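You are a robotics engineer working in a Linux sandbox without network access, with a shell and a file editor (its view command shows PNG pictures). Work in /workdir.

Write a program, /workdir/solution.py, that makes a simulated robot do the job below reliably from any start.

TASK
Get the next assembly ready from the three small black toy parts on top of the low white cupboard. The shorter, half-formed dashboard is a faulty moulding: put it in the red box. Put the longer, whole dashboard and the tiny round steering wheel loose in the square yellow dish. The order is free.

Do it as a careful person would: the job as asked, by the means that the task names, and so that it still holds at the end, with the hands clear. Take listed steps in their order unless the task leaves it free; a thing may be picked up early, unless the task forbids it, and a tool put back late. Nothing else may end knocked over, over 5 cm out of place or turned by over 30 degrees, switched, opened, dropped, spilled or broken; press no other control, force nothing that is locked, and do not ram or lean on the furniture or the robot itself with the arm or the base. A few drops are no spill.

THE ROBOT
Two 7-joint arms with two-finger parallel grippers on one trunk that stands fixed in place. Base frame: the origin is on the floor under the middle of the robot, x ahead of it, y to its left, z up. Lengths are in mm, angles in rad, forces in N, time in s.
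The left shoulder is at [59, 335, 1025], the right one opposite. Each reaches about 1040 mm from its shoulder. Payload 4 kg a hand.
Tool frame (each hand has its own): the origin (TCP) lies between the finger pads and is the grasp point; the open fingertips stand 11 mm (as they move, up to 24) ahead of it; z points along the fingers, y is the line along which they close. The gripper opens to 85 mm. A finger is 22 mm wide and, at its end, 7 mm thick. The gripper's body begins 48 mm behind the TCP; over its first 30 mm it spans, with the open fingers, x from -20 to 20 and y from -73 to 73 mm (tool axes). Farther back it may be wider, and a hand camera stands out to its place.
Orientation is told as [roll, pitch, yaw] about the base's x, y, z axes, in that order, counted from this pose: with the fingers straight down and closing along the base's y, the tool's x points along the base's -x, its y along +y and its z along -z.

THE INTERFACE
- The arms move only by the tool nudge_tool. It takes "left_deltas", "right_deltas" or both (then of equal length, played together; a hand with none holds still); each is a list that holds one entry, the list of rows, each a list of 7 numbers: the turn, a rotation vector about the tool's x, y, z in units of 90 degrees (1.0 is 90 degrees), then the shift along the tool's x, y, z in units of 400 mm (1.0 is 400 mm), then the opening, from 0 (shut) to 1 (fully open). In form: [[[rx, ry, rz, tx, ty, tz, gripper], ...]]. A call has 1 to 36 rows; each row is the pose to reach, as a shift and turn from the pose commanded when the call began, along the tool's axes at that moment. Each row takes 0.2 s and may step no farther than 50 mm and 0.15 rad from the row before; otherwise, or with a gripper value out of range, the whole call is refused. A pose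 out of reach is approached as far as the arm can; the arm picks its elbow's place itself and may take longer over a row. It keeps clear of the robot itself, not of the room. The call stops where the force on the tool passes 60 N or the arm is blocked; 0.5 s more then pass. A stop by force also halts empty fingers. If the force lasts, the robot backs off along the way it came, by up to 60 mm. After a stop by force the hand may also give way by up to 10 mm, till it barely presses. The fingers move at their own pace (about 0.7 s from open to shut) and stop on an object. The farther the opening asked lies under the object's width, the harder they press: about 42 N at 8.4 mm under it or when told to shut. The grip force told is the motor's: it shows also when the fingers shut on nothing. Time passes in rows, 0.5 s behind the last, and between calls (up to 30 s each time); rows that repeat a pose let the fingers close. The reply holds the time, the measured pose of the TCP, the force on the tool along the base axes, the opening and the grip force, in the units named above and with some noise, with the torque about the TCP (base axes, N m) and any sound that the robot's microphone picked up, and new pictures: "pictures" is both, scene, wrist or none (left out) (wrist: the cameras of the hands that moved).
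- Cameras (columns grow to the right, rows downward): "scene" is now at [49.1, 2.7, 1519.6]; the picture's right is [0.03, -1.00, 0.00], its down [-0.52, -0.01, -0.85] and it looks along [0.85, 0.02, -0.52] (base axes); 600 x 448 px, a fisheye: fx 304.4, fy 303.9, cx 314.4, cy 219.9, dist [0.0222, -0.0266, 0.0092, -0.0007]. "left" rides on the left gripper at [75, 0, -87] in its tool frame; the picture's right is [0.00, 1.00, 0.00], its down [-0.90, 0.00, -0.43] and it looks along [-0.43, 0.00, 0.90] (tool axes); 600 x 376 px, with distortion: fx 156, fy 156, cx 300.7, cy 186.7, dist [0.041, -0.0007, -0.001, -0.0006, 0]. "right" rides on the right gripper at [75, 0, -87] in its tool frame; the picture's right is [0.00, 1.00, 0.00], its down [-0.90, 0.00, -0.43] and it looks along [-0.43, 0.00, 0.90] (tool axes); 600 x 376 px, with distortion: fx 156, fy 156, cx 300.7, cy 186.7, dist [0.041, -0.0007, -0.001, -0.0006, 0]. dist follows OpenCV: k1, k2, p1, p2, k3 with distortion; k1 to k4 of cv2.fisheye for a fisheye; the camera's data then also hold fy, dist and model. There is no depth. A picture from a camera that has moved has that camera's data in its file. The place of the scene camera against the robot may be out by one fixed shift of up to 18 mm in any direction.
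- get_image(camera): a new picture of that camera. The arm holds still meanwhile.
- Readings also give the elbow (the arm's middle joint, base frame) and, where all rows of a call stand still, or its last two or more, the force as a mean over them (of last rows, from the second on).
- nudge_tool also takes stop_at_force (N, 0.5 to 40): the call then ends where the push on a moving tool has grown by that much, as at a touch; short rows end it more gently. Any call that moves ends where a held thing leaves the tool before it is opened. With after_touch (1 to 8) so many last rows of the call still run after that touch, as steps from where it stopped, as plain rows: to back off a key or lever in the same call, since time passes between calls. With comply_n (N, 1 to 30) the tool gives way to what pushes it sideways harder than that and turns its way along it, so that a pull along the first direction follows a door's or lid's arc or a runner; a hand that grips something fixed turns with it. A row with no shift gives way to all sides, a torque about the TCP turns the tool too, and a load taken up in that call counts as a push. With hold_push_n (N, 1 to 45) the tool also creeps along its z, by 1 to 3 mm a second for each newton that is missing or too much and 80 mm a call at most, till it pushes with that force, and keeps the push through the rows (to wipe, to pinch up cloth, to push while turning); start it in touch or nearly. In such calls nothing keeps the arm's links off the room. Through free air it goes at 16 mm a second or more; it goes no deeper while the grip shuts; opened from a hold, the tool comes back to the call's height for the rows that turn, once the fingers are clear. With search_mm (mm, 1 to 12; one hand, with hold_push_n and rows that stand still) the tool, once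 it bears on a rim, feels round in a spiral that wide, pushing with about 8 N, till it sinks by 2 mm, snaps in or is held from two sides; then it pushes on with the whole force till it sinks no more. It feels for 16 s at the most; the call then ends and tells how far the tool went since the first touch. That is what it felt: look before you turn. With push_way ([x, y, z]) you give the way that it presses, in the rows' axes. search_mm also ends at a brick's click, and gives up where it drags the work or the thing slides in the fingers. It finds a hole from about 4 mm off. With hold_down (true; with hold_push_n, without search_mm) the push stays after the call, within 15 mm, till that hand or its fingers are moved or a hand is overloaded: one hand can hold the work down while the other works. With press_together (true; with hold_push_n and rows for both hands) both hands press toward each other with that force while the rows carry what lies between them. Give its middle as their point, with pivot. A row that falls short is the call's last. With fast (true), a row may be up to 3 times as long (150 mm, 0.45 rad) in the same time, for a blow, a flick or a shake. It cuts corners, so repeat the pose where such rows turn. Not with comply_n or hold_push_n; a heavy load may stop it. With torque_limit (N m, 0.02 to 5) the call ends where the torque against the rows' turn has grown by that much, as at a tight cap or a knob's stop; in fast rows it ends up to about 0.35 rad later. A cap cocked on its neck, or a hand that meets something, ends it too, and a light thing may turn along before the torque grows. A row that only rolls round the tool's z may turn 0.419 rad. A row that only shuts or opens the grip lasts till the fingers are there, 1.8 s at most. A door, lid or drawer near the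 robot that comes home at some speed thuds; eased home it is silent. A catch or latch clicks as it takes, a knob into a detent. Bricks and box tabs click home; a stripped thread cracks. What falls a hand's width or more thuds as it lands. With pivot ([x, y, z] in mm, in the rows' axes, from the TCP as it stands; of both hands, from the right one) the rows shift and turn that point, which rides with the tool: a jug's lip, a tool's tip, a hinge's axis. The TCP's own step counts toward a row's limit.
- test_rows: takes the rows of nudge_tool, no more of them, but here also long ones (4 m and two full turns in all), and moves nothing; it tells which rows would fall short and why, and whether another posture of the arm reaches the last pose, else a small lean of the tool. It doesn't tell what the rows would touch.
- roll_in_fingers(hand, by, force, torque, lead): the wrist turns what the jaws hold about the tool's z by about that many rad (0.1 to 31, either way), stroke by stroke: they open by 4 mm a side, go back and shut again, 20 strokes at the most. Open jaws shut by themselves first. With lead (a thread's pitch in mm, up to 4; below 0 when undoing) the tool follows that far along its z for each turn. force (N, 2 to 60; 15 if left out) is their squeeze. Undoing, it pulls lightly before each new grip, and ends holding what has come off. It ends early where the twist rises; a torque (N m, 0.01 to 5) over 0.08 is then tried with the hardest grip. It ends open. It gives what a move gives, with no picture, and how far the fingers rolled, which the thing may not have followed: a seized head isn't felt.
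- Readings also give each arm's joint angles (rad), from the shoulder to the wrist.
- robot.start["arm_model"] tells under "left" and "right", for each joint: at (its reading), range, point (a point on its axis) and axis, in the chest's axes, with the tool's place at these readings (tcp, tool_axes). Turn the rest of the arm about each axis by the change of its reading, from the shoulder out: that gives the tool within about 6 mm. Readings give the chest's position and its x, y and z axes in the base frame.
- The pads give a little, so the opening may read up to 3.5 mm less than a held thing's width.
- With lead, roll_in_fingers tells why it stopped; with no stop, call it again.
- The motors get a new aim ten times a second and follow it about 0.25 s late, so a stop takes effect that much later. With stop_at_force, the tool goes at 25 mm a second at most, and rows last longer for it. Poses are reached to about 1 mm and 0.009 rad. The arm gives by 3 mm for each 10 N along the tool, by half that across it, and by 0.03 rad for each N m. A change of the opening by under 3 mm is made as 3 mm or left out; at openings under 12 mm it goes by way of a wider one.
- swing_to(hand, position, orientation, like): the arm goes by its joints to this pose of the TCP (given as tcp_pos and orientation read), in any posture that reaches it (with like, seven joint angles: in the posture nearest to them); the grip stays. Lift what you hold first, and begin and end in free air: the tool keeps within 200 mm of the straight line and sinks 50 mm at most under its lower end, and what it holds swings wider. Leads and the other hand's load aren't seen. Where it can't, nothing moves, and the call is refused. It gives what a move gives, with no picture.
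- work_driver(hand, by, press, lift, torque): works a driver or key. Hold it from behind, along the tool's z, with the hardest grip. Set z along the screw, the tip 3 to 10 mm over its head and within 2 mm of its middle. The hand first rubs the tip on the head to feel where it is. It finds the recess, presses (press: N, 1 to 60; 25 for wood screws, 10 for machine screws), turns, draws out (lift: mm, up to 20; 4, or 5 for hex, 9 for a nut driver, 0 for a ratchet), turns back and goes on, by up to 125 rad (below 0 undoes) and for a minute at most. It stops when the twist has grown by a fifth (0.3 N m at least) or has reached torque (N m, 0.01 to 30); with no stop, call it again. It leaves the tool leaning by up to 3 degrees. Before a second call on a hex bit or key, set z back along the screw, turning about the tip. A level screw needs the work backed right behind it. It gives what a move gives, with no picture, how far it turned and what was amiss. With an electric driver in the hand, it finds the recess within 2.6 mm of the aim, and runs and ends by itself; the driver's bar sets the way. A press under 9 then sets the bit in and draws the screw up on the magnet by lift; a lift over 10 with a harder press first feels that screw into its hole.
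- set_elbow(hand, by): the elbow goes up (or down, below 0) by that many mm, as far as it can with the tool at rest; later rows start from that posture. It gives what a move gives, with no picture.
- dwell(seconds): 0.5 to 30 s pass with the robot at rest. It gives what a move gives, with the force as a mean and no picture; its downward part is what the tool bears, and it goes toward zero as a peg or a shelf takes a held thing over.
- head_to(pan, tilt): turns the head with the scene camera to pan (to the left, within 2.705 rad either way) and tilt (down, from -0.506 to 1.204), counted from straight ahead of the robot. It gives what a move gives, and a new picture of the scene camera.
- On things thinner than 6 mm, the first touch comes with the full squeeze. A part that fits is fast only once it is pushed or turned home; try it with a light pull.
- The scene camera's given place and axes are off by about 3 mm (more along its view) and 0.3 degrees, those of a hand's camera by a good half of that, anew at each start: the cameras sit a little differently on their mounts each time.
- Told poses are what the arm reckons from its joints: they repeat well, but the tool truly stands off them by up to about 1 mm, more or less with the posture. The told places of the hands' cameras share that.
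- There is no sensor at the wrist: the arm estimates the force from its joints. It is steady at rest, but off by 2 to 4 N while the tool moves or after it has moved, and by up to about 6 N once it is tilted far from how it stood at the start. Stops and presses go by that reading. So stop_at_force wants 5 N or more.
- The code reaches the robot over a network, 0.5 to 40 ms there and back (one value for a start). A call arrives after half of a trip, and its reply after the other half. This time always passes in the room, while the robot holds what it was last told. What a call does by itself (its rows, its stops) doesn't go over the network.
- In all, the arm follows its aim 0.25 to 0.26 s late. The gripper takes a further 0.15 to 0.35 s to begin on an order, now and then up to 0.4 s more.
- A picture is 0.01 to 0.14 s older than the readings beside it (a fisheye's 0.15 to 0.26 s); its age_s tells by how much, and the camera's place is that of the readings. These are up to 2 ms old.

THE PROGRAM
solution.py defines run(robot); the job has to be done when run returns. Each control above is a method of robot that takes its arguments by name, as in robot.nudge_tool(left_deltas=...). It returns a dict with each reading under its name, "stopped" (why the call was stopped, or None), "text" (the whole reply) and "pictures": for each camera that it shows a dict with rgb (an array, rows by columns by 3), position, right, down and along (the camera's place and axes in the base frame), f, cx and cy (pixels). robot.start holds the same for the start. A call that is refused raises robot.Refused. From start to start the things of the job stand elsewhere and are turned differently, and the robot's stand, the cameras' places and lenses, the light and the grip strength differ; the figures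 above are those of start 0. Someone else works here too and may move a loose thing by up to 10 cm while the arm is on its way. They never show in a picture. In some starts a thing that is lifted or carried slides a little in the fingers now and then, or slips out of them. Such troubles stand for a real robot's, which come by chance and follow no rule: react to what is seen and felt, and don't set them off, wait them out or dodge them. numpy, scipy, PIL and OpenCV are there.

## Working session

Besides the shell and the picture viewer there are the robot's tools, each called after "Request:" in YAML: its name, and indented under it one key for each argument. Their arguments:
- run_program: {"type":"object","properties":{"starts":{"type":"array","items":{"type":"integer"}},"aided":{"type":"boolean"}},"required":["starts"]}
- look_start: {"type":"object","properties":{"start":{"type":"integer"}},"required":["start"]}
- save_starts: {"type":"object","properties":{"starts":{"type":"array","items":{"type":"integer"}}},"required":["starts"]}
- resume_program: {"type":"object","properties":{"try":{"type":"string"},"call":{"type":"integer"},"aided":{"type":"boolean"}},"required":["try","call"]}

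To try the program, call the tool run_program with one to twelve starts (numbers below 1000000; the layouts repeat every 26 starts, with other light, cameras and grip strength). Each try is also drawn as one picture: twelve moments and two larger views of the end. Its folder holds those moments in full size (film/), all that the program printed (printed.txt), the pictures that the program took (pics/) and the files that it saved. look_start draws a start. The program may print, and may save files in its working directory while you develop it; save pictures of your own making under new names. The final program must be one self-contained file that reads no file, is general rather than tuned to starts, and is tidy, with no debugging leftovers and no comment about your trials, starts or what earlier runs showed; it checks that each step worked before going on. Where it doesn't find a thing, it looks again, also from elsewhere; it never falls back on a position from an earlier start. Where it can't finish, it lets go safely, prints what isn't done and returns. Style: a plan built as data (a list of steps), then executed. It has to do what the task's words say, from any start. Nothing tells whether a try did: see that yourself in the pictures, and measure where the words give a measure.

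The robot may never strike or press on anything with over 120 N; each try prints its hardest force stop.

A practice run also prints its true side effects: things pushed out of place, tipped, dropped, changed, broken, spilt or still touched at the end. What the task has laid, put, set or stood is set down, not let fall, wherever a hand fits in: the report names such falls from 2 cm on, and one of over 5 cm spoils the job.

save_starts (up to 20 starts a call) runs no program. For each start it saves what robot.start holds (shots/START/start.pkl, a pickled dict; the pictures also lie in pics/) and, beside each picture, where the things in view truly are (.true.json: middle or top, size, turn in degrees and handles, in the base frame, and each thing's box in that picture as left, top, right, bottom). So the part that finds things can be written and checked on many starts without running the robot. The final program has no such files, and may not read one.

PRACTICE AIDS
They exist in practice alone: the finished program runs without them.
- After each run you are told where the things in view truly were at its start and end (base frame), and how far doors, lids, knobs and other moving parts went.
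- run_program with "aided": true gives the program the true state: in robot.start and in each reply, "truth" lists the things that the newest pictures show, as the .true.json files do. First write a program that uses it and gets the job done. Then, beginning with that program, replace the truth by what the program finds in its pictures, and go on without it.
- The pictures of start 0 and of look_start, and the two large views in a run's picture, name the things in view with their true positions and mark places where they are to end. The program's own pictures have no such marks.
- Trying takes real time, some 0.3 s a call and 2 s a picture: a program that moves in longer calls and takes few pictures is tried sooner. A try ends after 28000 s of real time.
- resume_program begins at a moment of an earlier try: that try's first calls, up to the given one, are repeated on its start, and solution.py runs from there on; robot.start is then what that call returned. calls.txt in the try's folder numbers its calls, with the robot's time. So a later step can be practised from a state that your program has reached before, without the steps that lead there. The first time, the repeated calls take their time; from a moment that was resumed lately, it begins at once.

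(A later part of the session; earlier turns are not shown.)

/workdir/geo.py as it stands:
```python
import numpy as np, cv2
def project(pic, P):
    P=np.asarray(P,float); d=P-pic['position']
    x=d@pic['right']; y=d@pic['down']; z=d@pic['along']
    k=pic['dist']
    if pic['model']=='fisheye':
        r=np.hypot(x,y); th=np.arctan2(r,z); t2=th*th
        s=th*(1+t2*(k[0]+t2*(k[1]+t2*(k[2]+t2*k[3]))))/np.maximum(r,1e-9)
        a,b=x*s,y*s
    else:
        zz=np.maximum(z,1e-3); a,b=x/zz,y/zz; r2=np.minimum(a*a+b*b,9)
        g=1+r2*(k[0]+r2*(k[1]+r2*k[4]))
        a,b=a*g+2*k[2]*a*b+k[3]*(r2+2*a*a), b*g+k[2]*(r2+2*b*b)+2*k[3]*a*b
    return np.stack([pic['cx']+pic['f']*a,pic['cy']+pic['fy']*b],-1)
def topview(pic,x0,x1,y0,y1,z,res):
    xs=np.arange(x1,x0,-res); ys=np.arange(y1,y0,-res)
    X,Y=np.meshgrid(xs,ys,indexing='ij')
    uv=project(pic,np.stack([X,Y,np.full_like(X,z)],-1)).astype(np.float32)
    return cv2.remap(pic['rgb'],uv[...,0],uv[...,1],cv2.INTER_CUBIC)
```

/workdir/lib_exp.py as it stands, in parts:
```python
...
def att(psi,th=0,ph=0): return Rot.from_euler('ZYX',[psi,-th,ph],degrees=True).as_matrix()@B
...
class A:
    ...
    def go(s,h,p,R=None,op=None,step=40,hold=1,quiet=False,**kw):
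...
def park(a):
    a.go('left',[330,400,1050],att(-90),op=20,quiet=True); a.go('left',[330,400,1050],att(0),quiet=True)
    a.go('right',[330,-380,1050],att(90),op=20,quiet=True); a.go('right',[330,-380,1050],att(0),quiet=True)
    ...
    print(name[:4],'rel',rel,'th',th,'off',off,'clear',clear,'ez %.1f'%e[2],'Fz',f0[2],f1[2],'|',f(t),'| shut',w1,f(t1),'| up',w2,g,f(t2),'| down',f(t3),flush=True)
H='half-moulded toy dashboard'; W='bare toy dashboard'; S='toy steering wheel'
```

```bash
cd /workdir; python3 - <<'E'
import pickle,glob,numpy as np,cv2
for s in (14,40):
    print(s)
    for f in sorted(glob.glob(f'runs/007_start{s}/obs*.pkl')):
        o=pickle.load(open(f,'rb')); T={t['name'][:4]:np.array(t['centre']).astype(int).tolist() for t in o['truth']}
        print(f[-6:-4],o['clock'],np.array(o['right_tcp_pos']).astype(int),o['right_grip_width'],*[(k,T.get(k)) for k in ('half','red ','toy ')])
L=lambda i:pickle.load(open(f'runs/007_start14/obs{i:02d}.pkl','rb'))
def crop(i):
    o=L(i); im=o['pictures']['right']['rgb'][130:270,230:370]
    im=cv2.resize((255*(im/255.)**0.6).astype(np.uint8),None,fx=2,fy=2,interpolation=cv2.INTER_CUBIC)[:,:,::-1].copy()
    cv2.putText(im,str(i),(5,15),0,.5,(0,0,255),1); return im
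cv2.imwrite('view/a.png',np.hstack([crop(i) for i in (15,16,17,18,19,20)]))
E
```

```text
14
00 16.4 [598 -99 998] 20.0 ('half', [732, -23, 807]) ('red ', [861, -42, 817]) ('toy ', [751, -85, 805])
01 22.2 [734 -22 827] 3.5 ('half', [728, -35, 808]) ('red ', [861, -42, 817]) ('toy ', [751, -85, 805])
02 26.5 [733 -22 851] 3.5 ('half', [728, -35, 831]) ('red ', [861, -42, 817]) ('toy ', [751, -85, 805])
03 30.9 [726 -22 877] 14.1 ('half', [727, -37, 807]) ('red ', [861, -42, 817]) ('toy ', [751, -85, 805])
04 39.0 [ 642 -111  824] 52.0 ('half', [727, -37, 807]) ('red ', [861, -42, 817]) ('toy ', [751, -85, 805])
05 43.4 [ 641 -112  848] 52.0 ('half', [727, -37, 807]) ('red ', [861, -42, 817]) ('toy ', [751, -85, 805])
06 47.8 [ 636 -113  877] 62.4 ('half', [727, -37, 807]) ('red ', [861, -42, 817]) ('toy ', [751, -85, 805])
07 54.6 [ 636 -112  828] 28.0 ('half', [727, -37, 807]) ('red ', [861, -42, 817]) ('toy ', [751, -85, 805])
08 58.2 [ 637 -112  854] 28.0 ('half', [727, -37, 807]) ('red ', [861, -42, 817]) ('toy ', [751, -85, 805])
09 62.6 [ 637 -107  883] 38.1 ('half', [727, -37, 807]) ('red ', [861, -42, 817]) ('toy ', [751, -85, 805])
10 65.8 [636 -62 879] 38.1 ('half', [727, -37, 807]) ('red ', [861, -42, 817]) ('toy ', [751, -85, 805])
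11 71.0 [746 -85 830] 11.2 ('half', [727, -37, 807]) ('red ', [861, -42, 817]) ('toy ', [751, -85, 805])
12 75.3 [747 -86 854] 11.2 ('half', [727, -37, 807]) ('red ', [861, -42, 817]) ('toy ', [751, -86, 829])
13 79.7 [742 -84 883] 20.8 ('half', [727, -37, 807]) ('red ', [861, -42, 817]) ('toy ', [750, -84, 805])
14 84.5 [744 -83 827] 11.2 ('half', [727, -37, 807]) ('red ', [876, 15, 817]) ('toy ', [751, -84, 805])
15 88.3 [743 -84 852] 11.2 ('half', [727, -37, 807]) ('red ', [876, 15, 817]) ('toy ', [751, -85, 830])
16 92.7 [739 -84 882] 21.6 ('half', [727, -37, 807]) ('red ', [876, 15, 817]) ('toy ', [751, -84, 803])
17 97.7 [746 -81 832] 1.3 ('half', [727, -37, 807]) ('red ', [876, 15, 817]) ('toy ', None)
18 101.3 [745 -81 853] 1.3 ('half', [727, -37, 807]) ('red ', [876, 15, 817]) ('toy ', None)
19 105.7 [742 -81 882] 10.9 ('half', [727, -37, 807]) ('red ', [876, 15, 817]) ('toy ', [749, -89, 803])
20 107.6 [699 -99 950] 7.2 ('half', [727, -37, 807]) ('red ', [876, 15, 817]) ('toy ', [749, -89, 803])
21 133.4 [600 -99 999] 7.2 ('half', [636, -108, 980]) ('red ', [876, 15, 817]) ('toy ', None)
40
00 15.3 [ 599  -99 1000] 19.5 ('half', [732, -23, 807]) ('red ', [861, -42, 817]) ('toy ', [751, -85, 805])
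01 21.1 [738 -22 829] 3.5 ('half', [727, -34, 809]) ('red ', [861, -42, 817]) ('toy ', [751, -85, 805])
02 24.6 [737 -23 852] 3.5 ('half', [726, -35, 832]) ('red ', [861, -42, 817]) ('toy ', [751, -85, 805])
03 29.0 [733 -23 882] 14.0 ('half', [726, -34, 807]) ('red ', [861, -42, 817]) ('toy ', [751, -85, 805])
04 35.2 [ 643 -112  823] 52.0 ('half', [726, -34, 807]) ('red ', [861, -42, 817]) ('toy ', [751, -85, 805])
05 38.8 [ 643 -112  848] 52.0 ('half', [726, -34, 807]) ('red ', [861, -42, 817]) ('toy ', [751, -85, 805])
06 43.1 [ 642 -112  878] 62.5 ('half', [726, -34, 807]) ('red ', [861, -42, 817]) ('toy ', [751, -85, 805])
07 50.1 [ 635 -114  825] 28.5 ('half', [726, -34, 807]) ('red ', [861, -42, 817]) ('toy ', [751, -85, 805])
08 53.6 [ 635 -114  850] 28.5 ('half', [726, -34, 807]) ('red ', [861, -42, 817]) ('toy ', [751, -85, 805])
09 58.4 [ 634 -114  881] 39.2 ('half', [726, -34, 807]) ('red ', [861, -42, 817]) ('toy ', [751, -85, 805])
10 61.5 [637 -63 879] 39.2 ('half', [726, -34, 807]) ('red ', [861, -42, 817]) ('toy ', [751, -85, 805])
11 66.6 [747 -84 829] 11.2 ('half', [726, -34, 807]) ('red ', [861, -42, 817]) ('toy ', [751, -85, 805])
12 70.2 [746 -84 854] 11.2 ('half', [726, -34, 807]) ('red ', [861, -42, 817]) ('toy ', [750, -84, 830])
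13 74.5 [743 -84 884] 20.8 ('half', [726, -34, 807]) ('red ', [861, -42, 817]) ('toy ', [752, -86, 803])
14 79.5 [746 -85 828] 0.0 ('half', [726, -34, 807]) ('red ', [861, -42, 817]) ('toy ', [767, -127, 803])
15 83.0 [745 -86 852] 0.0 ('half', [726, -34, 807]) ('red ', [861, -42, 817]) ('toy ', [767, -127, 803])
16 87.3 [741 -86 882] 10.0 ('half', [726, -34, 807]) ('red ', [861, -42, 817]) ('toy ', [767, -127, 803])
17 92.3 [ 762 -127  829] 1.2 ('half', [726, -34, 807]) ('red ', [858, -142, 817]) ('toy ', [776, -118, 806])
18 95.4 [ 761 -129  852] 0.0 ('half', [726, -34, 807]) ('red ', [858, -142, 817]) ('toy ', [799, -160, 803])
19 99.7 [ 759 -129  882] 10.0 ('half', [726, -34, 807]) ('red ', [858, -142, 817]) ('toy ', [799, -160, 803])
20 101.0 [ 699 -100  950] 8.5 ('half', [726, -34, 807]) ('red ', [858, -142, 817]) ('toy ', [799, -160, 803])
21 128.9 [ 599 -100 1000] 8.5 ('half', [728, -35, 807]) ('red ', [859, -142, 817]) ('toy ', [799, -160, 803])
```

View /workdir/view/a.png

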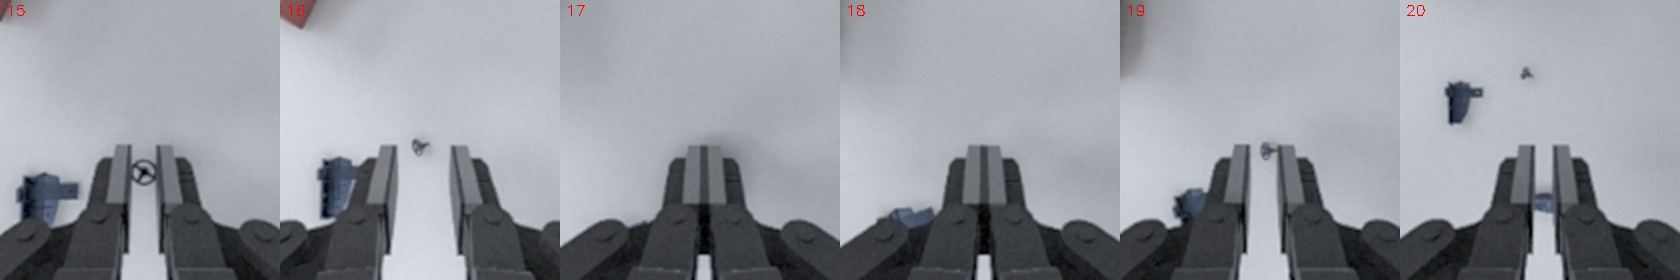

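```bash
cd /workdir; mkdir -p src; cat > src/a_base.py <<'E'
"""Sort three black toy parts on the cupboard into the red box and the yellow dish.

The head camera finds the cupboard; the hand cameras map its top and measure each
part and tray again just before the fingers go down. Grips, releases and the ways
between them are chosen by reach and by clearance in that map.

Lengths are in mm and angles in degrees. A pose is the vector
[x, y, z, spin, tilt_x, tilt_y]: the TCP, the heading of the hand camera's side, and
the level direction in which the fingers lean, as long as the angle of that lean.
"""
import itertools
import math
from dataclasses import dataclass, replace
from functools import lru_cache

import cv2
import numpy as np
from scipy.optimize import least_squares
from scipy.spatial.transform import Rotation


# ------------------------------------------------------------------ the job

@dataclass(frozen=True)
class Part:
    name: str
    shortest: float
    longest: float
    height: float


@dataclass(frozen=True)
class Tray:
    name: str
    colour: str
    length: float
    width: float
    height: float


@dataclass(frozen=True)
class Step:
    part: Part
    tray: Tray


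WHEEL = Part("steering wheel", 6, 19, 10)
HALF = Part("half-formed dashboard", 26, 43, 16)
WHOLE = Part("whole dashboard", 45, 66, 16)
BOX = Tray("red box", "red", 94, 74, 35)
DISH = Tray("yellow dish", "yellow", 94, 76, 20)

PLAN = [Step(WHEEL, DISH), Step(WHOLE, DISH), Step(HALF, BOX)]

PARTS = (WHEEL, HALF, WHOLE)
TRAYS = (BOX, DISH)
WALL = 2.0                 # thickness of a tray's walls and floor
CUPBOARD_HEIGHT = 800.0    # nominal; the fingers feel for the true height
BIN_HEIGHT = 130.0         # allowed for the blue bin
CLUTTER_HEIGHT = 76.0      # allowed for other things on the top
CARRY_HEIGHT = 45.0        # of the hand's lowest point: just over a tray's rim
TOUCH_FORCE = 6.0
ROUNDS = 3
TRIES_PER_ROUND = 4


class Setback(Exception):
    """Something did not go as planned; the step may be tried again."""


# ------------------------------------------------------------------ geometry

def unit(angle):
    return np.array([math.cos(math.radians(angle)), math.sin(math.radians(angle))])


def bearing(vector):
    return math.degrees(math.atan2(vector[1], vector[0]))


def frame(angle):
    """Columns: the level directions along and across a heading."""
    return np.column_stack([unit(angle), unit(angle + 90)])


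def at_height(points, z):
    points = np.asarray(points, float)
    return np.concatenate([points, np.full(points.shape[:-1] + (1,), float(z))], axis=-1)


def hull(points):
    """The convex outline of plane points, anticlockwise."""
    points = np.asarray(points, float)
    return points[cv2.convexHull(points.astype(np.float32), returnPoints=False).ravel()]


def outside_by(outline, points):
    """How far each point lies outside a convex outline; negative inside."""
    edges = np.roll(outline, -1, axis=0) - outline
    normals = edges[:, ::-1] * [1, -1] / np.linalg.norm(edges, axis=1)[:, None]
    return (points @ normals.T - (outline * normals).sum(axis=1)).max(axis=-1)


def along_outline(corners, spacing):
    """Points round a polygon, no farther apart than the spacing."""
    corners = np.asarray(corners, float)
    return np.vstack([
        np.linspace(a, b, max(1, math.ceil(np.linalg.norm(b - a) / spacing)), endpoint=False)
        for a, b in zip(corners, np.roll(corners, -1, axis=0))])


def make_pose(position, spin, lean=0.0, roll=0.0):
    """Lean tips the fingers toward the camera's side; roll tips them toward one jaw."""
    return np.array([*position, spin, *(frame(spin) @ [lean, roll])], float)


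def axes(pose):
    """The tool's x, y and z as columns, for one pose or for many."""
    pose = np.asarray(pose)
    zero = np.zeros_like(pose[..., 3])
    lean = Rotation.from_rotvec(np.stack([pose[..., 5], -pose[..., 4], zero], -1), degrees=True)
    spin = Rotation.from_rotvec(np.stack([zero, zero, pose[..., 3]], -1), degrees=True)
    return (lean * spin).as_matrix() * [1, -1, -1]


def to_base(pose, points):
    """Tool points in the base frame, for one pose or for many."""
    return points @ np.swapaxes(axes(pose), -1, -2) + pose[..., None, :3]


def to_tool(pose, points):
    return (points - pose[:3]) @ axes(pose)


def lifted(pose, by):
    return pose + [0, 0, by, 0, 0, 0]


def between(start, goal, step, turn):
    """Evenly spaced poses after the start, up to the goal."""
    change = goal - start
    angle = abs(change[3]) + np.linalg.norm(change[4:])
    count = max(1, math.ceil(max(np.linalg.norm(change[:3]) / step, angle / turn)))
    return np.linspace(start, goal, count + 1)[1:]


@dataclass(frozen=True, eq=False)
class Block:
    """An upright cuboid on the cupboard; a hollow one has only its walls."""
    centre: np.ndarray
    yaw: float
    half: np.ndarray
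    height: float
    hollow: bool = False

    @classmethod
    def around(cls, points, height, grow=0.0):
        centre, size, yaw = cv2.minAreaRect(np.asarray(points, np.float32))
        return cls(np.array(centre), yaw, np.array(size) / 2 + grow, height)

    def corners(self):
        signs = np.array([[1, 1], [-1, 1], [-1, -1], [1, -1]])
        return self.centre + (signs * self.half) @ frame(self.yaw).T

    def beyond(self, points):
        """How far level points lie outside the footprint; negative inside."""
        local = np.abs((points - self.centre) @ frame(self.yaw)) - self.half
        return np.maximum(local[..., 0], local[..., 1])

    def distance(self, points, top):
        aside = self.beyond(points[..., :2])
        if self.hollow:
            aside = np.abs(aside + WALL / 2) - WALL / 2
        above = points[..., 2] - top - self.height
        inside = np.minimum(np.maximum(aside, above), 0)
        return np.hypot(np.maximum(aside, 0), np.maximum(above, 0)) + inside

    def silhouette(self, eye, top):
        """The outline on the top that the block covers as seen from the eye."""
        foot = self.corners()
        depth = eye[2] - top
        stretch = depth / max(depth - self.height, 0.1 * depth)
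        return hull(np.vstack([foot, eye[:2] + (foot - eye[:2]) * stretch]))


# ------------------------------------------------------------------ the hand's shape

FULL_OPENING = 85.0
PAD_HALF_WIDTH = 11.0
PAD_THICKNESS = 7.5
CAMERA_IN_TOOL = np.array([75.0, 0.0, -87.0])


def tip_reach(opening):
    """How far the fingertips stand ahead of the TCP: the fingers swing on links."""
    return math.sqrt(57.5 ** 2 - (opening / 2 - 5.7) ** 2) - 33.2


def slab(x_from, x_to, outline, spacing):
    """Points on a solid with this outline in the tool's y and z."""
    rim = along_outline(outline, spacing)
    levels = np.linspace(x_from, x_to, math.ceil((x_to - x_from) / spacing) + 1)
    return np.vstack([np.column_stack([np.full(len(rim), x), rim]) for x in levels])


def link(a, b, radius):
    """The outline of a bar between two pins."""
    ring = radius * np.array([unit(angle) for angle in range(0, 360, 60)])
    return hull(np.vstack([ring + a, ring + b]))


def box_outline(half_y, z_from, z_to):
    return [(-half_y, z_from), (half_y, z_from), (half_y, z_to), (-half_y, z_to)]


@lru_cache(maxsize=None)
def jaw_pieces(opening):
    """The convex pieces of the gripper that its own camera can see."""
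    gap, tip = opening / 2, tip_reach(opening)
    crank = np.array([30.6, -83.5]) + 31.8 * unit(38.5 - 46 * opening / FULL_OPENING)
    back = gap + PAD_THICKNESS
    finger = [
        slab(-PAD_HALF_WIDTH, PAD_HALF_WIDTH,
             [(gap, tip), (back, tip), (back, tip - 38), (gap, tip - 38)], 5.5),
        slab(-8, 8, [(back, tip - 9), (back + 5, tip - 15), (back + 7, tip - 36),
                     (back, tip - 36)], 8),
        slab(-14, 14, [(gap + 1, tip - 37), (gap + 14, tip - 35), (gap + 31, tip - 46),
                       (gap + 29, tip - 56), (gap + 1, tip - 52)], 10),
        slab(-14, 14, link((gap + 25.5, tip - 51), crank, 7), 14),
        slab(-20, 20, link((back, tip - 44.5), (13.2, -77.5), 7), 14),
        slab(-14, 14, link(crank, (30.6, -83.5), 8), 14)]
    palm = slab(-22, 22, box_outline(37, -88, -60), 15)
    return finger + [piece * [1, -1, 1] for piece in finger] + [palm]


@lru_cache(maxsize=None)
def hand_points(opening):
    """Points on the whole hand with its wrist and cameras, for a whole-number opening."""
    return np.vstack(jaw_pieces(opening) + [
        slab(-39, 39, box_outline(40, -150, -82), 20),
        slab(-47, 47, box_outline(47, -260, -150), 25),
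        slab(47, 85, box_outline(48, -190, -140), 20),
        slab(50, 105, box_outline(24, -135, -74), 16)])
E
cat > t_mask.py <<'E'
import pickle,cv2,numpy as np,sys
sys.path.insert(0,'src')
from a_base import *
from geo import project
out=[]
for f in ['runs/004_start0/obs01.pkl','runs/004_start0/obs11.pkl','runs/004_start0/obs13.pkl','runs/004_start0/obs16.pkl']:
    o=pickle.load(open(f,'rb')); p=o['pictures']['right']; R=Rotation.from_euler('xyz',o['right_orientation']).as_matrix()*[-1,1,-1]
    m=np.zeros((376*2,1200),np.uint8)
    for pc in jaw_pieces(round(o['right_grip_width'])):
        uv=project(p,pc@R.T+o['right_tcp_pos'])
        cv2.fillConvexPoly(m,cv2.convexHull((uv*2+.5).round().astype(np.int32)),1)
    im=cv2.resize((255*(p['rgb']/255.)**0.6).astype(np.uint8),None,fx=2,fy=2)[:,:,::-1].copy()
    cv2.drawContours(im,cv2.findContours(m,cv2.RETR_LIST,cv2.CHAIN_APPROX_NONE)[0],-1,(0,255,0),1)
    out.append(im[380:,200:1000])
cv2.imwrite('view/a.png',np.vstack([np.hstack(out[:2]),np.hstack(out[2:])]))
print(len(hand_points(30)))
E
python3 t_mask.py
```

```text
958
```

View /workdir/view/a.png

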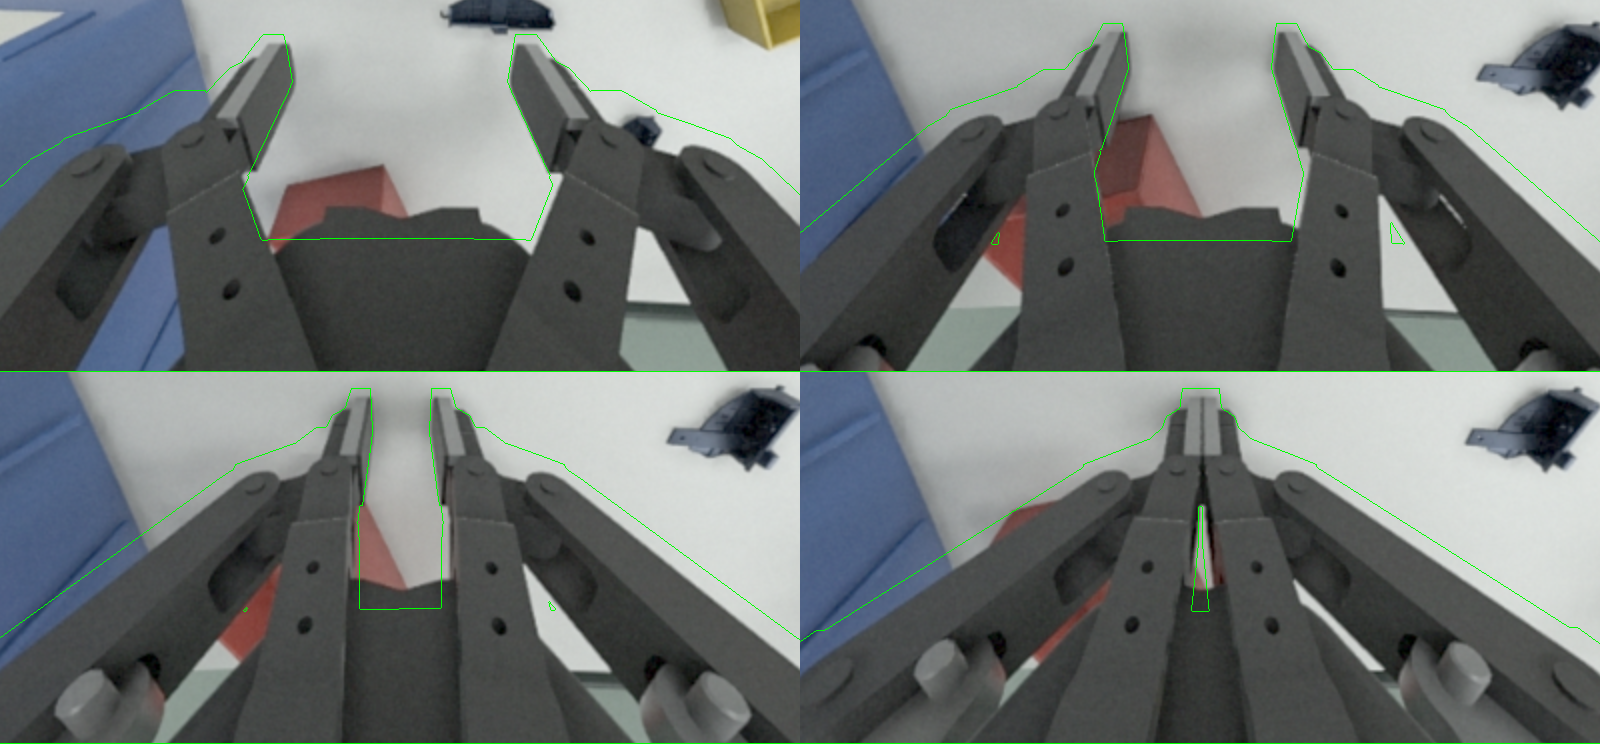

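```bash
cd /workdir; sed -i 's/palm = slab(-22, 22, box_outline(37, -88, -60), 15)/palm = slab(-30, 30, box_outline(37, -88, -60), 15)/; s/slab(-14, 14, link((gap + 25.5, tip - 51), crank, 7), 14)/slab(-12, 12, link((gap + 25.5, tip - 51), crank, 7), 12)/' src/a_base.py
cat lib_exp.py > solution.py; cat >> solution.py <<'E'
def run(robot):
    a=A(robot); h='right'
    park(a)
    a.last=robot.head_to(pan=-0.1,tilt=0.75); pickle.dump(a.last,open('scene.pkl','wb'))
    T={t['name']:t for t in a.last['truth']}; a.T=dict(T)
    c=np.array(T['parts bin']['centre'][:2])+[-20,240]
    def look(h,x,y,H,psi,th):
        R=att(psi,th); a.go(h,np.array([x,y,800+H])-R@[75,0,-87],R,pictures='wrist',hold=2,quiet=True)
    look(h,c[0]-130,c[1]-60,310,10,15)
    look(h,c[0]-130,c[1]+180,310,30,20)
    look(h,min(c[0]+20,730),c[1]+130,310,30,30)
    look(h,c[0]+20,c[1]-60,310,10,30)
    for n in (S,H,W,'red reject box','yellow weighing dish'):
        if n not in a.T: print('missing',n); continue
        p=np.array(a.T[n]['centre']); az=np.degrees(np.arctan2(p[1]+330,p[0]-60)); d=np.hypot(p[0]-60,p[1]+330)
        back=max(0,d-850)+20
        a.go(h,a.pose(h)[0]*[1,1,0]+[0,0,max(960,a.pose(h)[0][2])],quiet=True)
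        look(h,p[0]-back*np.cos(rad(az)),p[1]-back*np.sin(rad(az)),225,az,24)
    a.go(h,[500,-200,1050],att(0,10),quiet=True)
E
```

```text
(no output)
```

Request:
run_program:
  starts: [1,5,8,12,19,21,25,13]
  aided: true

```text
start 1: the program crashed; ended at 14 s after 5 calls; force stops 0; side effects: none; picture: runs/008_start1/film.png
truly, at the start (base frame, mm): half-moulded toy dashboard middle [782.0, 27.0, 807.0], turned 0.0 degrees; red reject box middle [873.0, -97.0, 817.0], turned -46.0 degrees; bare toy dashboard middle [687.0, -63.0, 806.0], turned -89.0 degrees; yellow weighing dish middle [768.0, 214.0, 810.0], turned -146.0 degrees
truly, at the end (base frame, mm): half-moulded toy dashboard middle [782.0, 27.0, 807.0], turned 0.0 degrees; red reject box middle [873.0, -97.0, 817.0], turned -46.0 degrees; bare toy dashboard middle [687.0, -63.0, 806.0], turned -89.0 degrees; yellow weighing dish middle [768.0, 214.0, 810.0], turned -146.0 degrees; lot card middle [610.0, 560.0, 761.0], turned -94.0 degrees
Traceback (most recent call last):
  File "solution.py", line 60, in run
    c=np.array(T['parts bin']['centre'][:2])+[-20,240]
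               ~^^^^^^^^^^^^^
KeyError: 'parts bin'

start 5: the program crashed; ended at 14 s after 5 calls; force stops 0; side effects: none; picture: runs/008_start5/film.png
truly, at the start (base frame, mm): red reject box middle [863.0, -14.0, 817.0], turned -173.0 degrees; bare toy dashboard middle [637.0, -163.0, 806.0], turned -89.0 degrees; yellow weighing dish middle [622.0, -41.0, 810.0], turned -94.0 degrees; parts bin middle [740.0, -400.0, 862.0], turned -93.0 degrees
truly, at the end (base frame, mm): red reject box middle [863.0, -14.0, 817.0], turned -173.0 degrees; bare toy dashboard middle [637.0, -163.0, 806.0], turned -89.0 degrees; yellow weighing dish middle [622.0, -41.0, 810.0], turned -94.0 degrees; lot card middle [560.0, 460.0, 761.0], turned -94.0 degrees
Traceback (most recent call last):
  File "solution.py", line 60, in run
    c=np.array(T['parts bin']['centre'][:2])+[-20,240]
               ~^^^^^^^^^^^^^
KeyError: 'parts bin'

start 8: the program crashed; ended at 14 s after 5 calls; force stops 0; side effects: none; picture: runs/008_start8/film.png
truly, at the start (base frame, mm): half-moulded toy dashboard middle [732.0, 27.0, 807.0], turned 0.0 degrees; red reject box middle [733.0, -96.0, 817.0], turned -150.0 degrees; bare toy dashboard middle [637.0, -63.0, 806.0], turned -89.0 degrees; yellow weighing dish middle [611.0, 112.0, 810.0], turned -121.0 degrees
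truly, at the end (base frame, mm): half-moulded toy dashboard middle [732.0, 27.0, 807.0], turned 0.0 degrees; red reject box middle [733.0, -96.0, 817.0], turned -150.0 degrees; bare toy dashboard middle [637.0, -63.0, 806.0], turned -89.0 degrees; yellow weighing dish middle [611.0, 112.0, 810.0], turned -121.0 degrees; lot card middle [560.0, 560.0, 761.0], turned -94.0 degrees
Traceback (most recent call last):
  File "solution.py", line 60, in run
    c=np.array(T['parts bin']['centre'][:2])+[-20,240]
               ~^^^^^^^^^^^^^
KeyError: 'parts bin'

start 12: the program crashed; ended at 14 s after 5 calls; force stops 0; side effects: none; picture: runs/008_start12/film.png
truly, at the start (base frame, mm): half-moulded toy dashboard middle [832.0, 27.0, 807.0], turned 0.0 degrees; red reject box middle [897.0, -49.0, 817.0], turned -3.0 degrees; bare toy dashboard middle [737.0, -63.0, 806.0], turned -89.0 degrees; yellow weighing dish middle [810.0, 177.0, 810.0], turned -27.0 degrees
truly, at the end (base frame, mm): half-moulded toy dashboard middle [832.0, 27.0, 807.0], turned 0.0 degrees; red reject box middle [897.0, -49.0, 817.0], turned -3.0 degrees; bare toy dashboard middle [737.0, -63.0, 806.0], turned -89.0 degrees; yellow weighing dish middle [810.0, 177.0, 810.0], turned -27.0 degrees
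Traceback (most recent call last):
  File "solution.py", line 60, in run
    c=np.array(T['parts bin']['centre'][:2])+[-20,240]
               ~^^^^^^^^^^^^^
KeyError: 'parts bin'

start 19: the program crashed; ended at 14 s after 5 calls; force stops 0; side effects: none; picture: runs/008_start19/film.png
truly, at the start (base frame, mm): half-moulded toy dashboard middle [832.0, -73.0, 807.0], turned 0.0 degrees; red reject box middle [959.0, -165.0, 817.0], turned -167.0 degrees; bare toy dashboard middle [737.0, -163.0, 806.0], turned -89.0 degrees; yellow weighing dish middle [763.0, 41.0, 810.0], turned 22.0 degrees
truly, at the end (base frame, mm): red reject box middle [959.0, -165.0, 817.0], turned -167.0 degrees; bare toy dashboard middle [737.0, -163.0, 806.0], turned -89.0 degrees; yellow weighing dish middle [763.0, 41.0, 810.0], turned 22.0 degrees; lot card middle [660.0, 460.0, 761.0], turned -94.0 degrees
Traceback (most recent call last):
  File "solution.py", line 60, in run
    c=np.array(T['parts bin']['centre'][:2])+[-20,240]
               ~^^^^^^^^^^^^^
KeyError: 'parts bin'

start 21: the program crashed; ended at 14 s after 5 calls; force stops 0; side effects: none; picture: runs/008_start21/film.png
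truly, at the start (base frame, mm): half-moulded toy dashboard middle [832.0, -73.0, 807.0], turned 0.0 degrees; red reject box middle [945.0, -58.0, 817.0], turned -179.0 degrees; bare toy dashboard middle [737.0, -163.0, 806.0], turned -89.0 degrees; yellow weighing dish middle [772.0, 61.0, 810.0], turned 11.0 degrees
truly, at the end (base frame, mm): half-moulded toy dashboard middle [832.0, -73.0, 807.0], turned 0.0 degrees; red reject box middle [945.0, -58.0, 817.0], turned -179.0 degrees; bare toy dashboard middle [737.0, -163.0, 806.0], turned -89.0 degrees; yellow weighing dish middle [772.0, 61.0, 810.0], turned 11.0 degrees; lot card middle [660.0, 460.0, 761.0], turned -94.0 degrees
Traceback (most recent call last):
  File "solution.py", line 60, in run
    c=np.array(T['parts bin']['centre'][:2])+[-20,240]
               ~^^^^^^^^^^^^^
KeyError: 'parts bin'

start 25: the program crashed; ended at 14 s after 5 calls; force stops 0; side effects: none; picture: runs/008_start25/film.png
truly, at the start (base frame, mm): red reject box middle [779.0, -245.0, 817.0], turned -42.0 degrees; bare toy dashboard middle [637.0, -163.0, 806.0], turned -89.0 degrees; yellow weighing dish middle [704.0, 190.0, 810.0], turned 174.0 degrees; parts bin middle [740.0, -400.0, 862.0], turned -93.0 degrees
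truly, at the end (base frame, mm): red reject box middle [779.0, -245.0, 817.0], turned -42.0 degrees; bare toy dashboard middle [637.0, -163.0, 806.0], turned -89.0 degrees; yellow weighing dish middle [704.0, 190.0, 810.0], turned 174.0 degrees; lot card middle [560.0, 460.0, 761.0], turned -94.0 degrees
Traceback (most recent call last):
  File "solution.py", line 60, in run
    c=np.array(T['parts bin']['centre'][:2])+[-20,240]
               ~^^^^^^^^^^^^^
KeyError: 'parts bin'

start 13: the program crashed; ended at 14 s after 5 calls; force stops 0; side effects: none; picture: runs/008_start13/film.png
truly, at the start (base frame, mm): half-moulded toy dashboard middle [782.0, 27.0, 807.0], turned 0.0 degrees; red reject box middle [803.0, -76.0, 817.0], turned 9.0 degrees; bare toy dashboard middle [687.0, -63.0, 806.0], turned -89.0 degrees; yellow weighing dish middle [663.0, 249.0, 810.0], turned 97.0 degrees
truly, at the end (base frame, mm): half-moulded toy dashboard middle [782.0, 27.0, 807.0], turned 0.0 degrees; red reject box middle [803.0, -76.0, 817.0], turned 9.0 degrees; bare toy dashboard middle [687.0, -63.0, 806.0], turned -89.0 degrees; yellow weighing dish middle [663.0, 249.0, 810.0], turned 97.0 degrees; lot card middle [610.0, 560.0, 761.0], turned -94.0 degrees
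Traceback (most recent call last):
  File "solution.py", line 60, in run
    c=np.array(T['parts bin']['centre'][:2])+[-20,240]
               ~^^^^^^^^^^^^^
KeyError: 'parts bin'
```

```bash
cd /workdir; sed -i "s/c=np.array(T\['parts bin'\]\['centre'\]\[:2\])+\[-20,240\]/a.T.update({t['name']:t for t in robot.start['truth']}); c=np.array(a.T[W]['centre'][:2])+[83,3]/" solution.py; grep -n "83,3" solution.py | cut -c1-60
```

```text
60:    a.T.update({t['name']:t for t in robot.start['truth']
```

Request:
run_program:
  starts: [8,12,19,25]
  aided: true

```text
start 8: the program ran to its end; ended at 39 s after 20 calls; force stops 0; side effects: none; picture: runs/009_start8/film.png
truly, at the start (base frame, mm): half-moulded toy dashboard middle [732.0, 27.0, 807.0], turned 0.0 degrees; red reject box middle [733.0, -96.0, 817.0], turned -150.0 degrees; bare toy dashboard middle [637.0, -63.0, 806.0], turned -89.0 degrees; yellow weighing dish middle [611.0, 112.0, 810.0], turned -121.0 degrees
truly, at the end (base frame, mm): half-moulded toy dashboard middle [732.0, 27.0, 807.0], turned 0.0 degrees; red reject box middle [733.0, -96.0, 817.0], turned -150.0 degrees; bare toy dashboard middle [637.0, -63.0, 806.0], turned -89.0 degrees; yellow weighing dish middle [611.0, 112.0, 810.0], turned -121.0 degrees; toy steering wheel middle [598.0, 0.0, 805.0], turned -130.0 degrees; parts bin middle [740.0, -300.0, 862.0], turned -93.0 degrees; lot card middle [560.0, 560.0, 761.0], turned -94.0 degrees

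start 12: the program ran to its end; ended at 41 s after 20 calls; force stops 0; side effects: none; picture: runs/009_start12/film.png
truly, at the start (base frame, mm): half-moulded toy dashboard middle [832.0, 27.0, 807.0], turned 0.0 degrees; red reject box middle [897.0, -49.0, 817.0], turned -3.0 degrees; bare toy dashboard middle [737.0, -63.0, 806.0], turned -89.0 degrees; yellow weighing dish middle [810.0, 177.0, 810.0], turned -27.0 degrees
truly, at the end (base frame, mm): half-moulded toy dashboard middle [832.0, 27.0, 807.0], turned 0.0 degrees; red reject box middle [897.0, -49.0, 817.0], turned -3.0 degrees; bare toy dashboard middle [737.0, -63.0, 806.0], turned -89.0 degrees; yellow weighing dish middle [810.0, 177.0, 810.0], turned -27.0 degrees; parts bin middle [840.0, -300.0, 862.0], turned -93.0 degrees

start 19: the program ran to its end; ended at 40 s after 20 calls; force stops 0; side effects: none; picture: runs/009_start19/film.png
truly, at the start (base frame, mm): half-moulded toy dashboard middle [832.0, -73.0, 807.0], turned 0.0 degrees; red reject box middle [959.0, -165.0, 817.0], turned -167.0 degrees; bare toy dashboard middle [737.0, -163.0, 806.0], turned -89.0 degrees; yellow weighing dish middle [763.0, 41.0, 810.0], turned 22.0 degrees
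truly, at the end (base frame, mm): red reject box middle [959.0, -165.0, 817.0], turned -167.0 degrees; bare toy dashboard middle [737.0, -163.0, 806.0], turned -89.0 degrees; yellow weighing dish middle [763.0, 41.0, 810.0], turned 22.0 degrees; lot card middle [660.0, 460.0, 761.0], turned -94.0 degrees

start 25: the program ran to its end; ended at 40 s after 20 calls; force stops 0; side effects: none; picture: runs/009_start25/film.png
truly, at the start (base frame, mm): red reject box middle [779.0, -245.0, 817.0], turned -42.0 degrees; bare toy dashboard middle [637.0, -163.0, 806.0], turned -89.0 degrees; yellow weighing dish middle [704.0, 190.0, 810.0], turned 174.0 degrees; parts bin middle [740.0, -400.0, 862.0], turned -93.0 degrees
truly, at the end (base frame, mm): half-moulded toy dashboard middle [732.0, -73.0, 807.0], turned 0.0 degrees; red reject box middle [779.0, -245.0, 817.0], turned -42.0 degrees; bare toy dashboard middle [637.0, -163.0, 806.0], turned -89.0 degrees; yellow weighing dish middle [704.0, 190.0, 810.0], turned 174.0 degrees; toy steering wheel middle [736.0, -37.0, 805.0], turned -70.0 degrees; lot card middle [560.0, 460.0, 761.0], turned -94.0 degrees; parts bin middle [740.0, -400.0, 862.0], turned -93.0 degrees
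```

```bash
cd /workdir; python3 - <<'E'
import pickle,cv2,numpy as np
rows=[]
for s,ii in ((12,(0,2,3)),(19,(1,2,3)),(8,(2,4,8))):
    rows.append(np.hstack([pickle.load(open(f'runs/009_start{s}/obs{i:02d}.pkl','rb'))['pictures']['right']['rgb'][:290,:,::-1] for i in ii]))
cv2.imwrite('view/a.png',np.vstack(rows))
E
cat runs/009_start12/printed.txt
```

```text
(no output)
```

View /workdir/view/a.png

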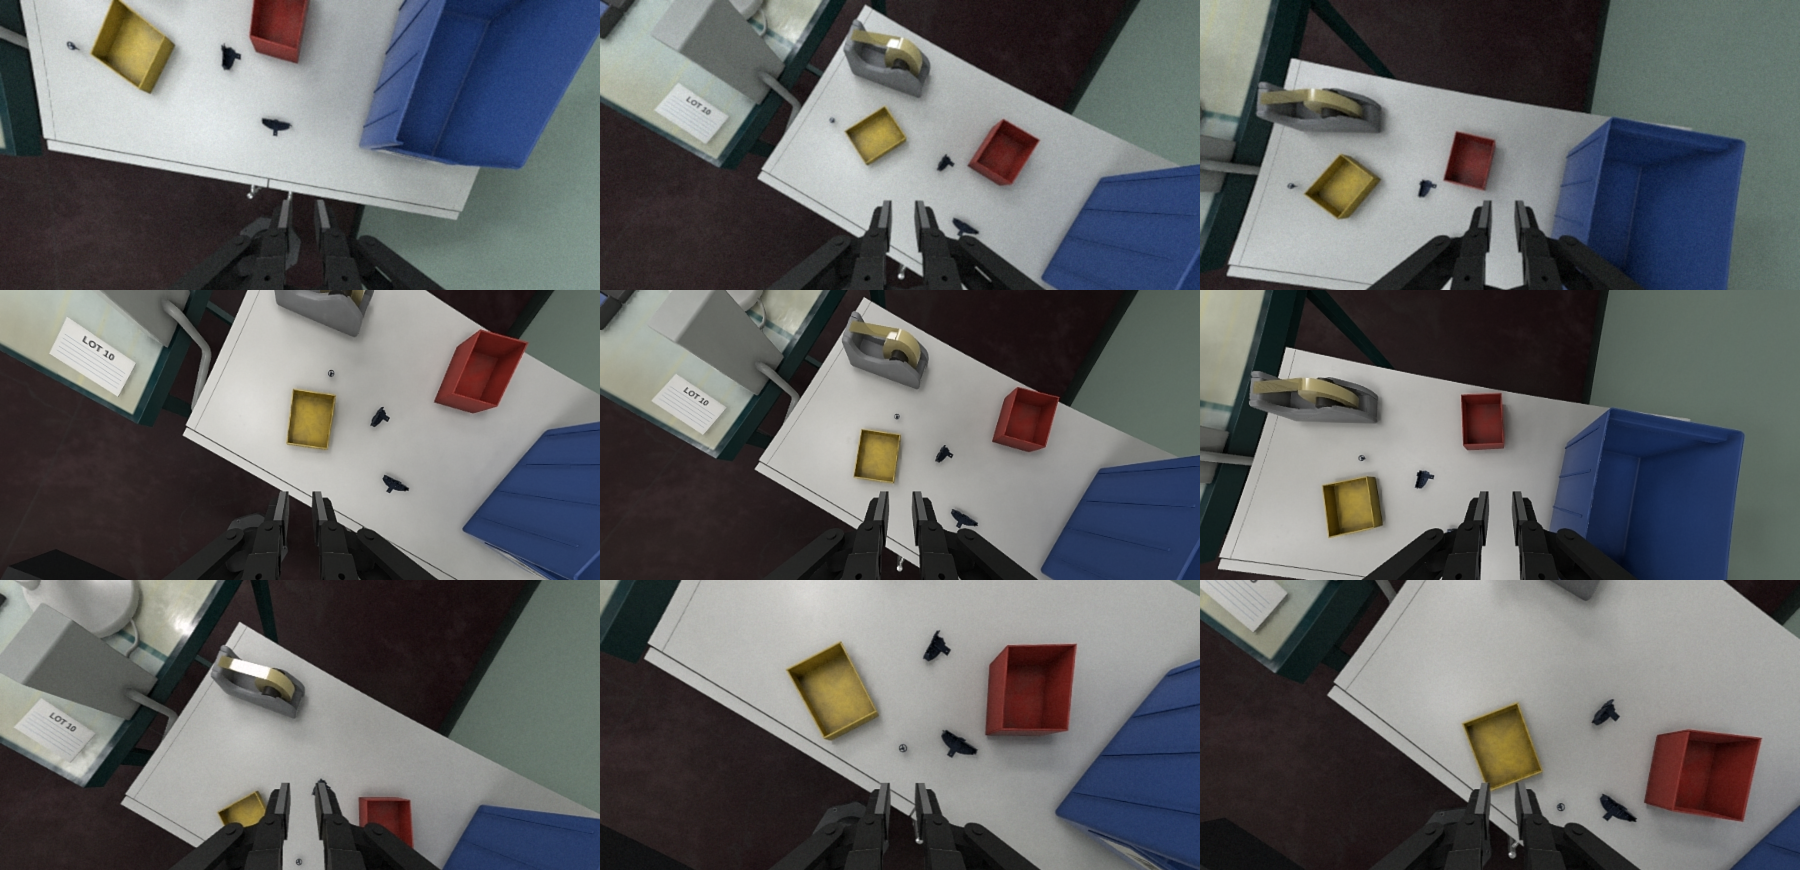

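```bash
cd /workdir; cat >> geo.py <<'E'
def ray(pic,u,v):
    K=np.array([[pic['f'],0,pic['cx']],[0,pic['fy'],pic['cy']],[0,0,1.]]); p=np.array([[[u,v]]],float)
    a,b=(cv2.fisheye.undistortPoints(p,K,pic['dist']) if pic['model']=='fisheye' else cv2.undistortPoints(p,K,pic['dist']))[0,0]
    return a*pic['right']+b*pic['down']+pic['along']
def hit(pic,u,v,z):
    d=ray(pic,u,v); return pic['position']+d*(z-pic['position'][2])/d[2]
E
python3 - <<'E'
import pickle,cv2,numpy as np,sys
from geo import *
sys.path.insert(0,'src')
from a_base import *
L=lambda s,i:pickle.load(open(f'runs/009_start{s}/obs{i:02d}.pkl','rb'))
p=L(19,2)['pictures']['right']
for n,uv,z in [('box foot',(168,98),760),('box foot2',(188,70),760),('cup corner',(156,179),800),('cup back',(263,8),800),('wall',(448,122),0),('wall',(530,0),0)]: print(n,hit(p,*uv,z).round())
for z in (850,880,900,920): print('box top',hit(p,97,87,z).round())
q=L(19,1)['pictures']['right']
for z in (780,800,820,840): print('conduit',hit(p,198,108,z).round(),hit(q,208,60,z).round())
# colours
for s in (8,12,19,25):
  for i in (0,2):
    o=L(s,i); p=o['pictures']['right']; T={t['name']:t for k in range(4) for t in L(s,k)['truth']}
    im=p['rgb'].astype(float); mn=im.min(2); w=np.median(im[mn>np.percentile(mn,85)],axis=0); n=cv2.GaussianBlur(im/w,(0,0),.7)
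    out=f'{s} {i} white {w}'
    for name in ('red reject box','yellow weighing dish','tape dispenser'):
        t=T[name]; b=Block(np.array(t['centre'][:2]),t['yaw'],np.array(t['size'][:2])/2-3,t['size'][2]-3)
        uv=project(p,at_height(b.silhouette(p['position'],800),800)); m=np.zeros(mn.shape,np.uint8); cv2.fillConvexPoly(m,uv.round().astype(np.int32),1); m[200:]=0
        v=n[m>0]
        if len(v)>50:
            f=lambda x:np.percentile(x,[3,50,97]).round(2)
            out+=f'\n    {name[:4]} r{f(v[:,0])} g/r{f(v[:,1]/v[:,0])} b/r{f(v[:,2]/v[:,0])}'
    if i==2:
        v=n[20:40,420:440].reshape(-1,3); out+=f'\n    floor r{f(v[:,0])} g/r{f(v[:,1]/v[:,0])} b/r{f(v[:,2]/v[:,0])}'
        v=n[100:120,570:590].reshape(-1,3); out+=f'\n    wall r{f(v[:,0])} g/r{f(v[:,1]/v[:,0])} b/r{f(v[:,2]/v[:,0])}'
        print(out)
E
```

```text
box foot [780. 347. 760.]
box foot2 [860. 345. 760.]
cup corner [626. 234. 800.]
cup back [1038.  239.  800.]
wall [1737. -658.    0.]
wall [2766. -723.    0.]
box top [724. 352. 850.]
box top [725. 308. 880.]
box top [726. 279. 900.]
box top [726. 250. 920.]
conduit [791. 261. 780.] [786. 274. 780.]
conduit [788. 244. 800.] [780. 259. 800.]
conduit [784. 226. 820.] [774. 243. 820.]
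conduit [780. 208. 840.] [768. 228. 840.]
8 2 white [176. 177. 172.]
    tape r[0.21 0.55 1.45] g/r[0.87 0.99 1.02] b/r[0.65 1.01 1.06]
    floor r[0.14 0.15 0.17] g/r[0.55 0.6  0.64] b/r[0.61 0.66 0.71]
    wall r[0.58 0.59 0.6 ] g/r[1.12 1.13 1.14] b/r[1.06 1.07 1.08]
12 2 white [186. 193. 190.]
    red  r[0.27 0.45 0.67] g/r[0.22 0.34 0.62] b/r[0.17 0.31 0.61]
    yell r[0.4  0.78 0.98] g/r[0.78 0.85 0.89] b/r[0.2  0.43 0.65]
    tape r[0.23 0.52 1.09] g/r[0.79 0.98 1.02] b/r[0.63 1.   1.05]
    floor r[0.13 0.15 0.17] g/r[0.53 0.59 0.66] b/r[0.62 0.68 0.76]
    wall r[0.56 0.57 0.59] g/r[1.1  1.12 1.14] b/r[1.06 1.07 1.09]
19 2 white [179. 180. 173.]
    red  r[0.32 0.48 0.66] g/r[0.24 0.32 0.51] b/r[0.2  0.28 0.49]
    yell r[0.39 0.81 0.96] g/r[0.78 0.85 0.89] b/r[0.21 0.41 0.62]
    tape r[0.21 0.56 1.04] g/r[0.79 0.99 1.01] b/r[0.62 1.01 1.05]
    floor r[0.13 0.14 0.15] g/r[0.56 0.58 0.61] b/r[0.63 0.65 0.68]
    wall r[0.53 0.53 0.54] g/r[1.12 1.13 1.14] b/r[1.07 1.08 1.09]
25 2 white [195. 201. 196.]
    yell r[0.35 0.71 0.94] g/r[0.77 0.86 0.9 ] b/r[0.15 0.42 0.58]
    tape r[0.2  0.57 1.22] g/r[0.87 1.   1.03] b/r[0.66 1.   1.05]
    floor r[0.12 0.14 0.15] g/r[0.58 0.62 0.65] b/r[0.62 0.67 0.71]
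    wall r[0.55 0.56 0.57] g/r[1.13 1.14 1.15] b/r[1.06 1.07 1.08]
```

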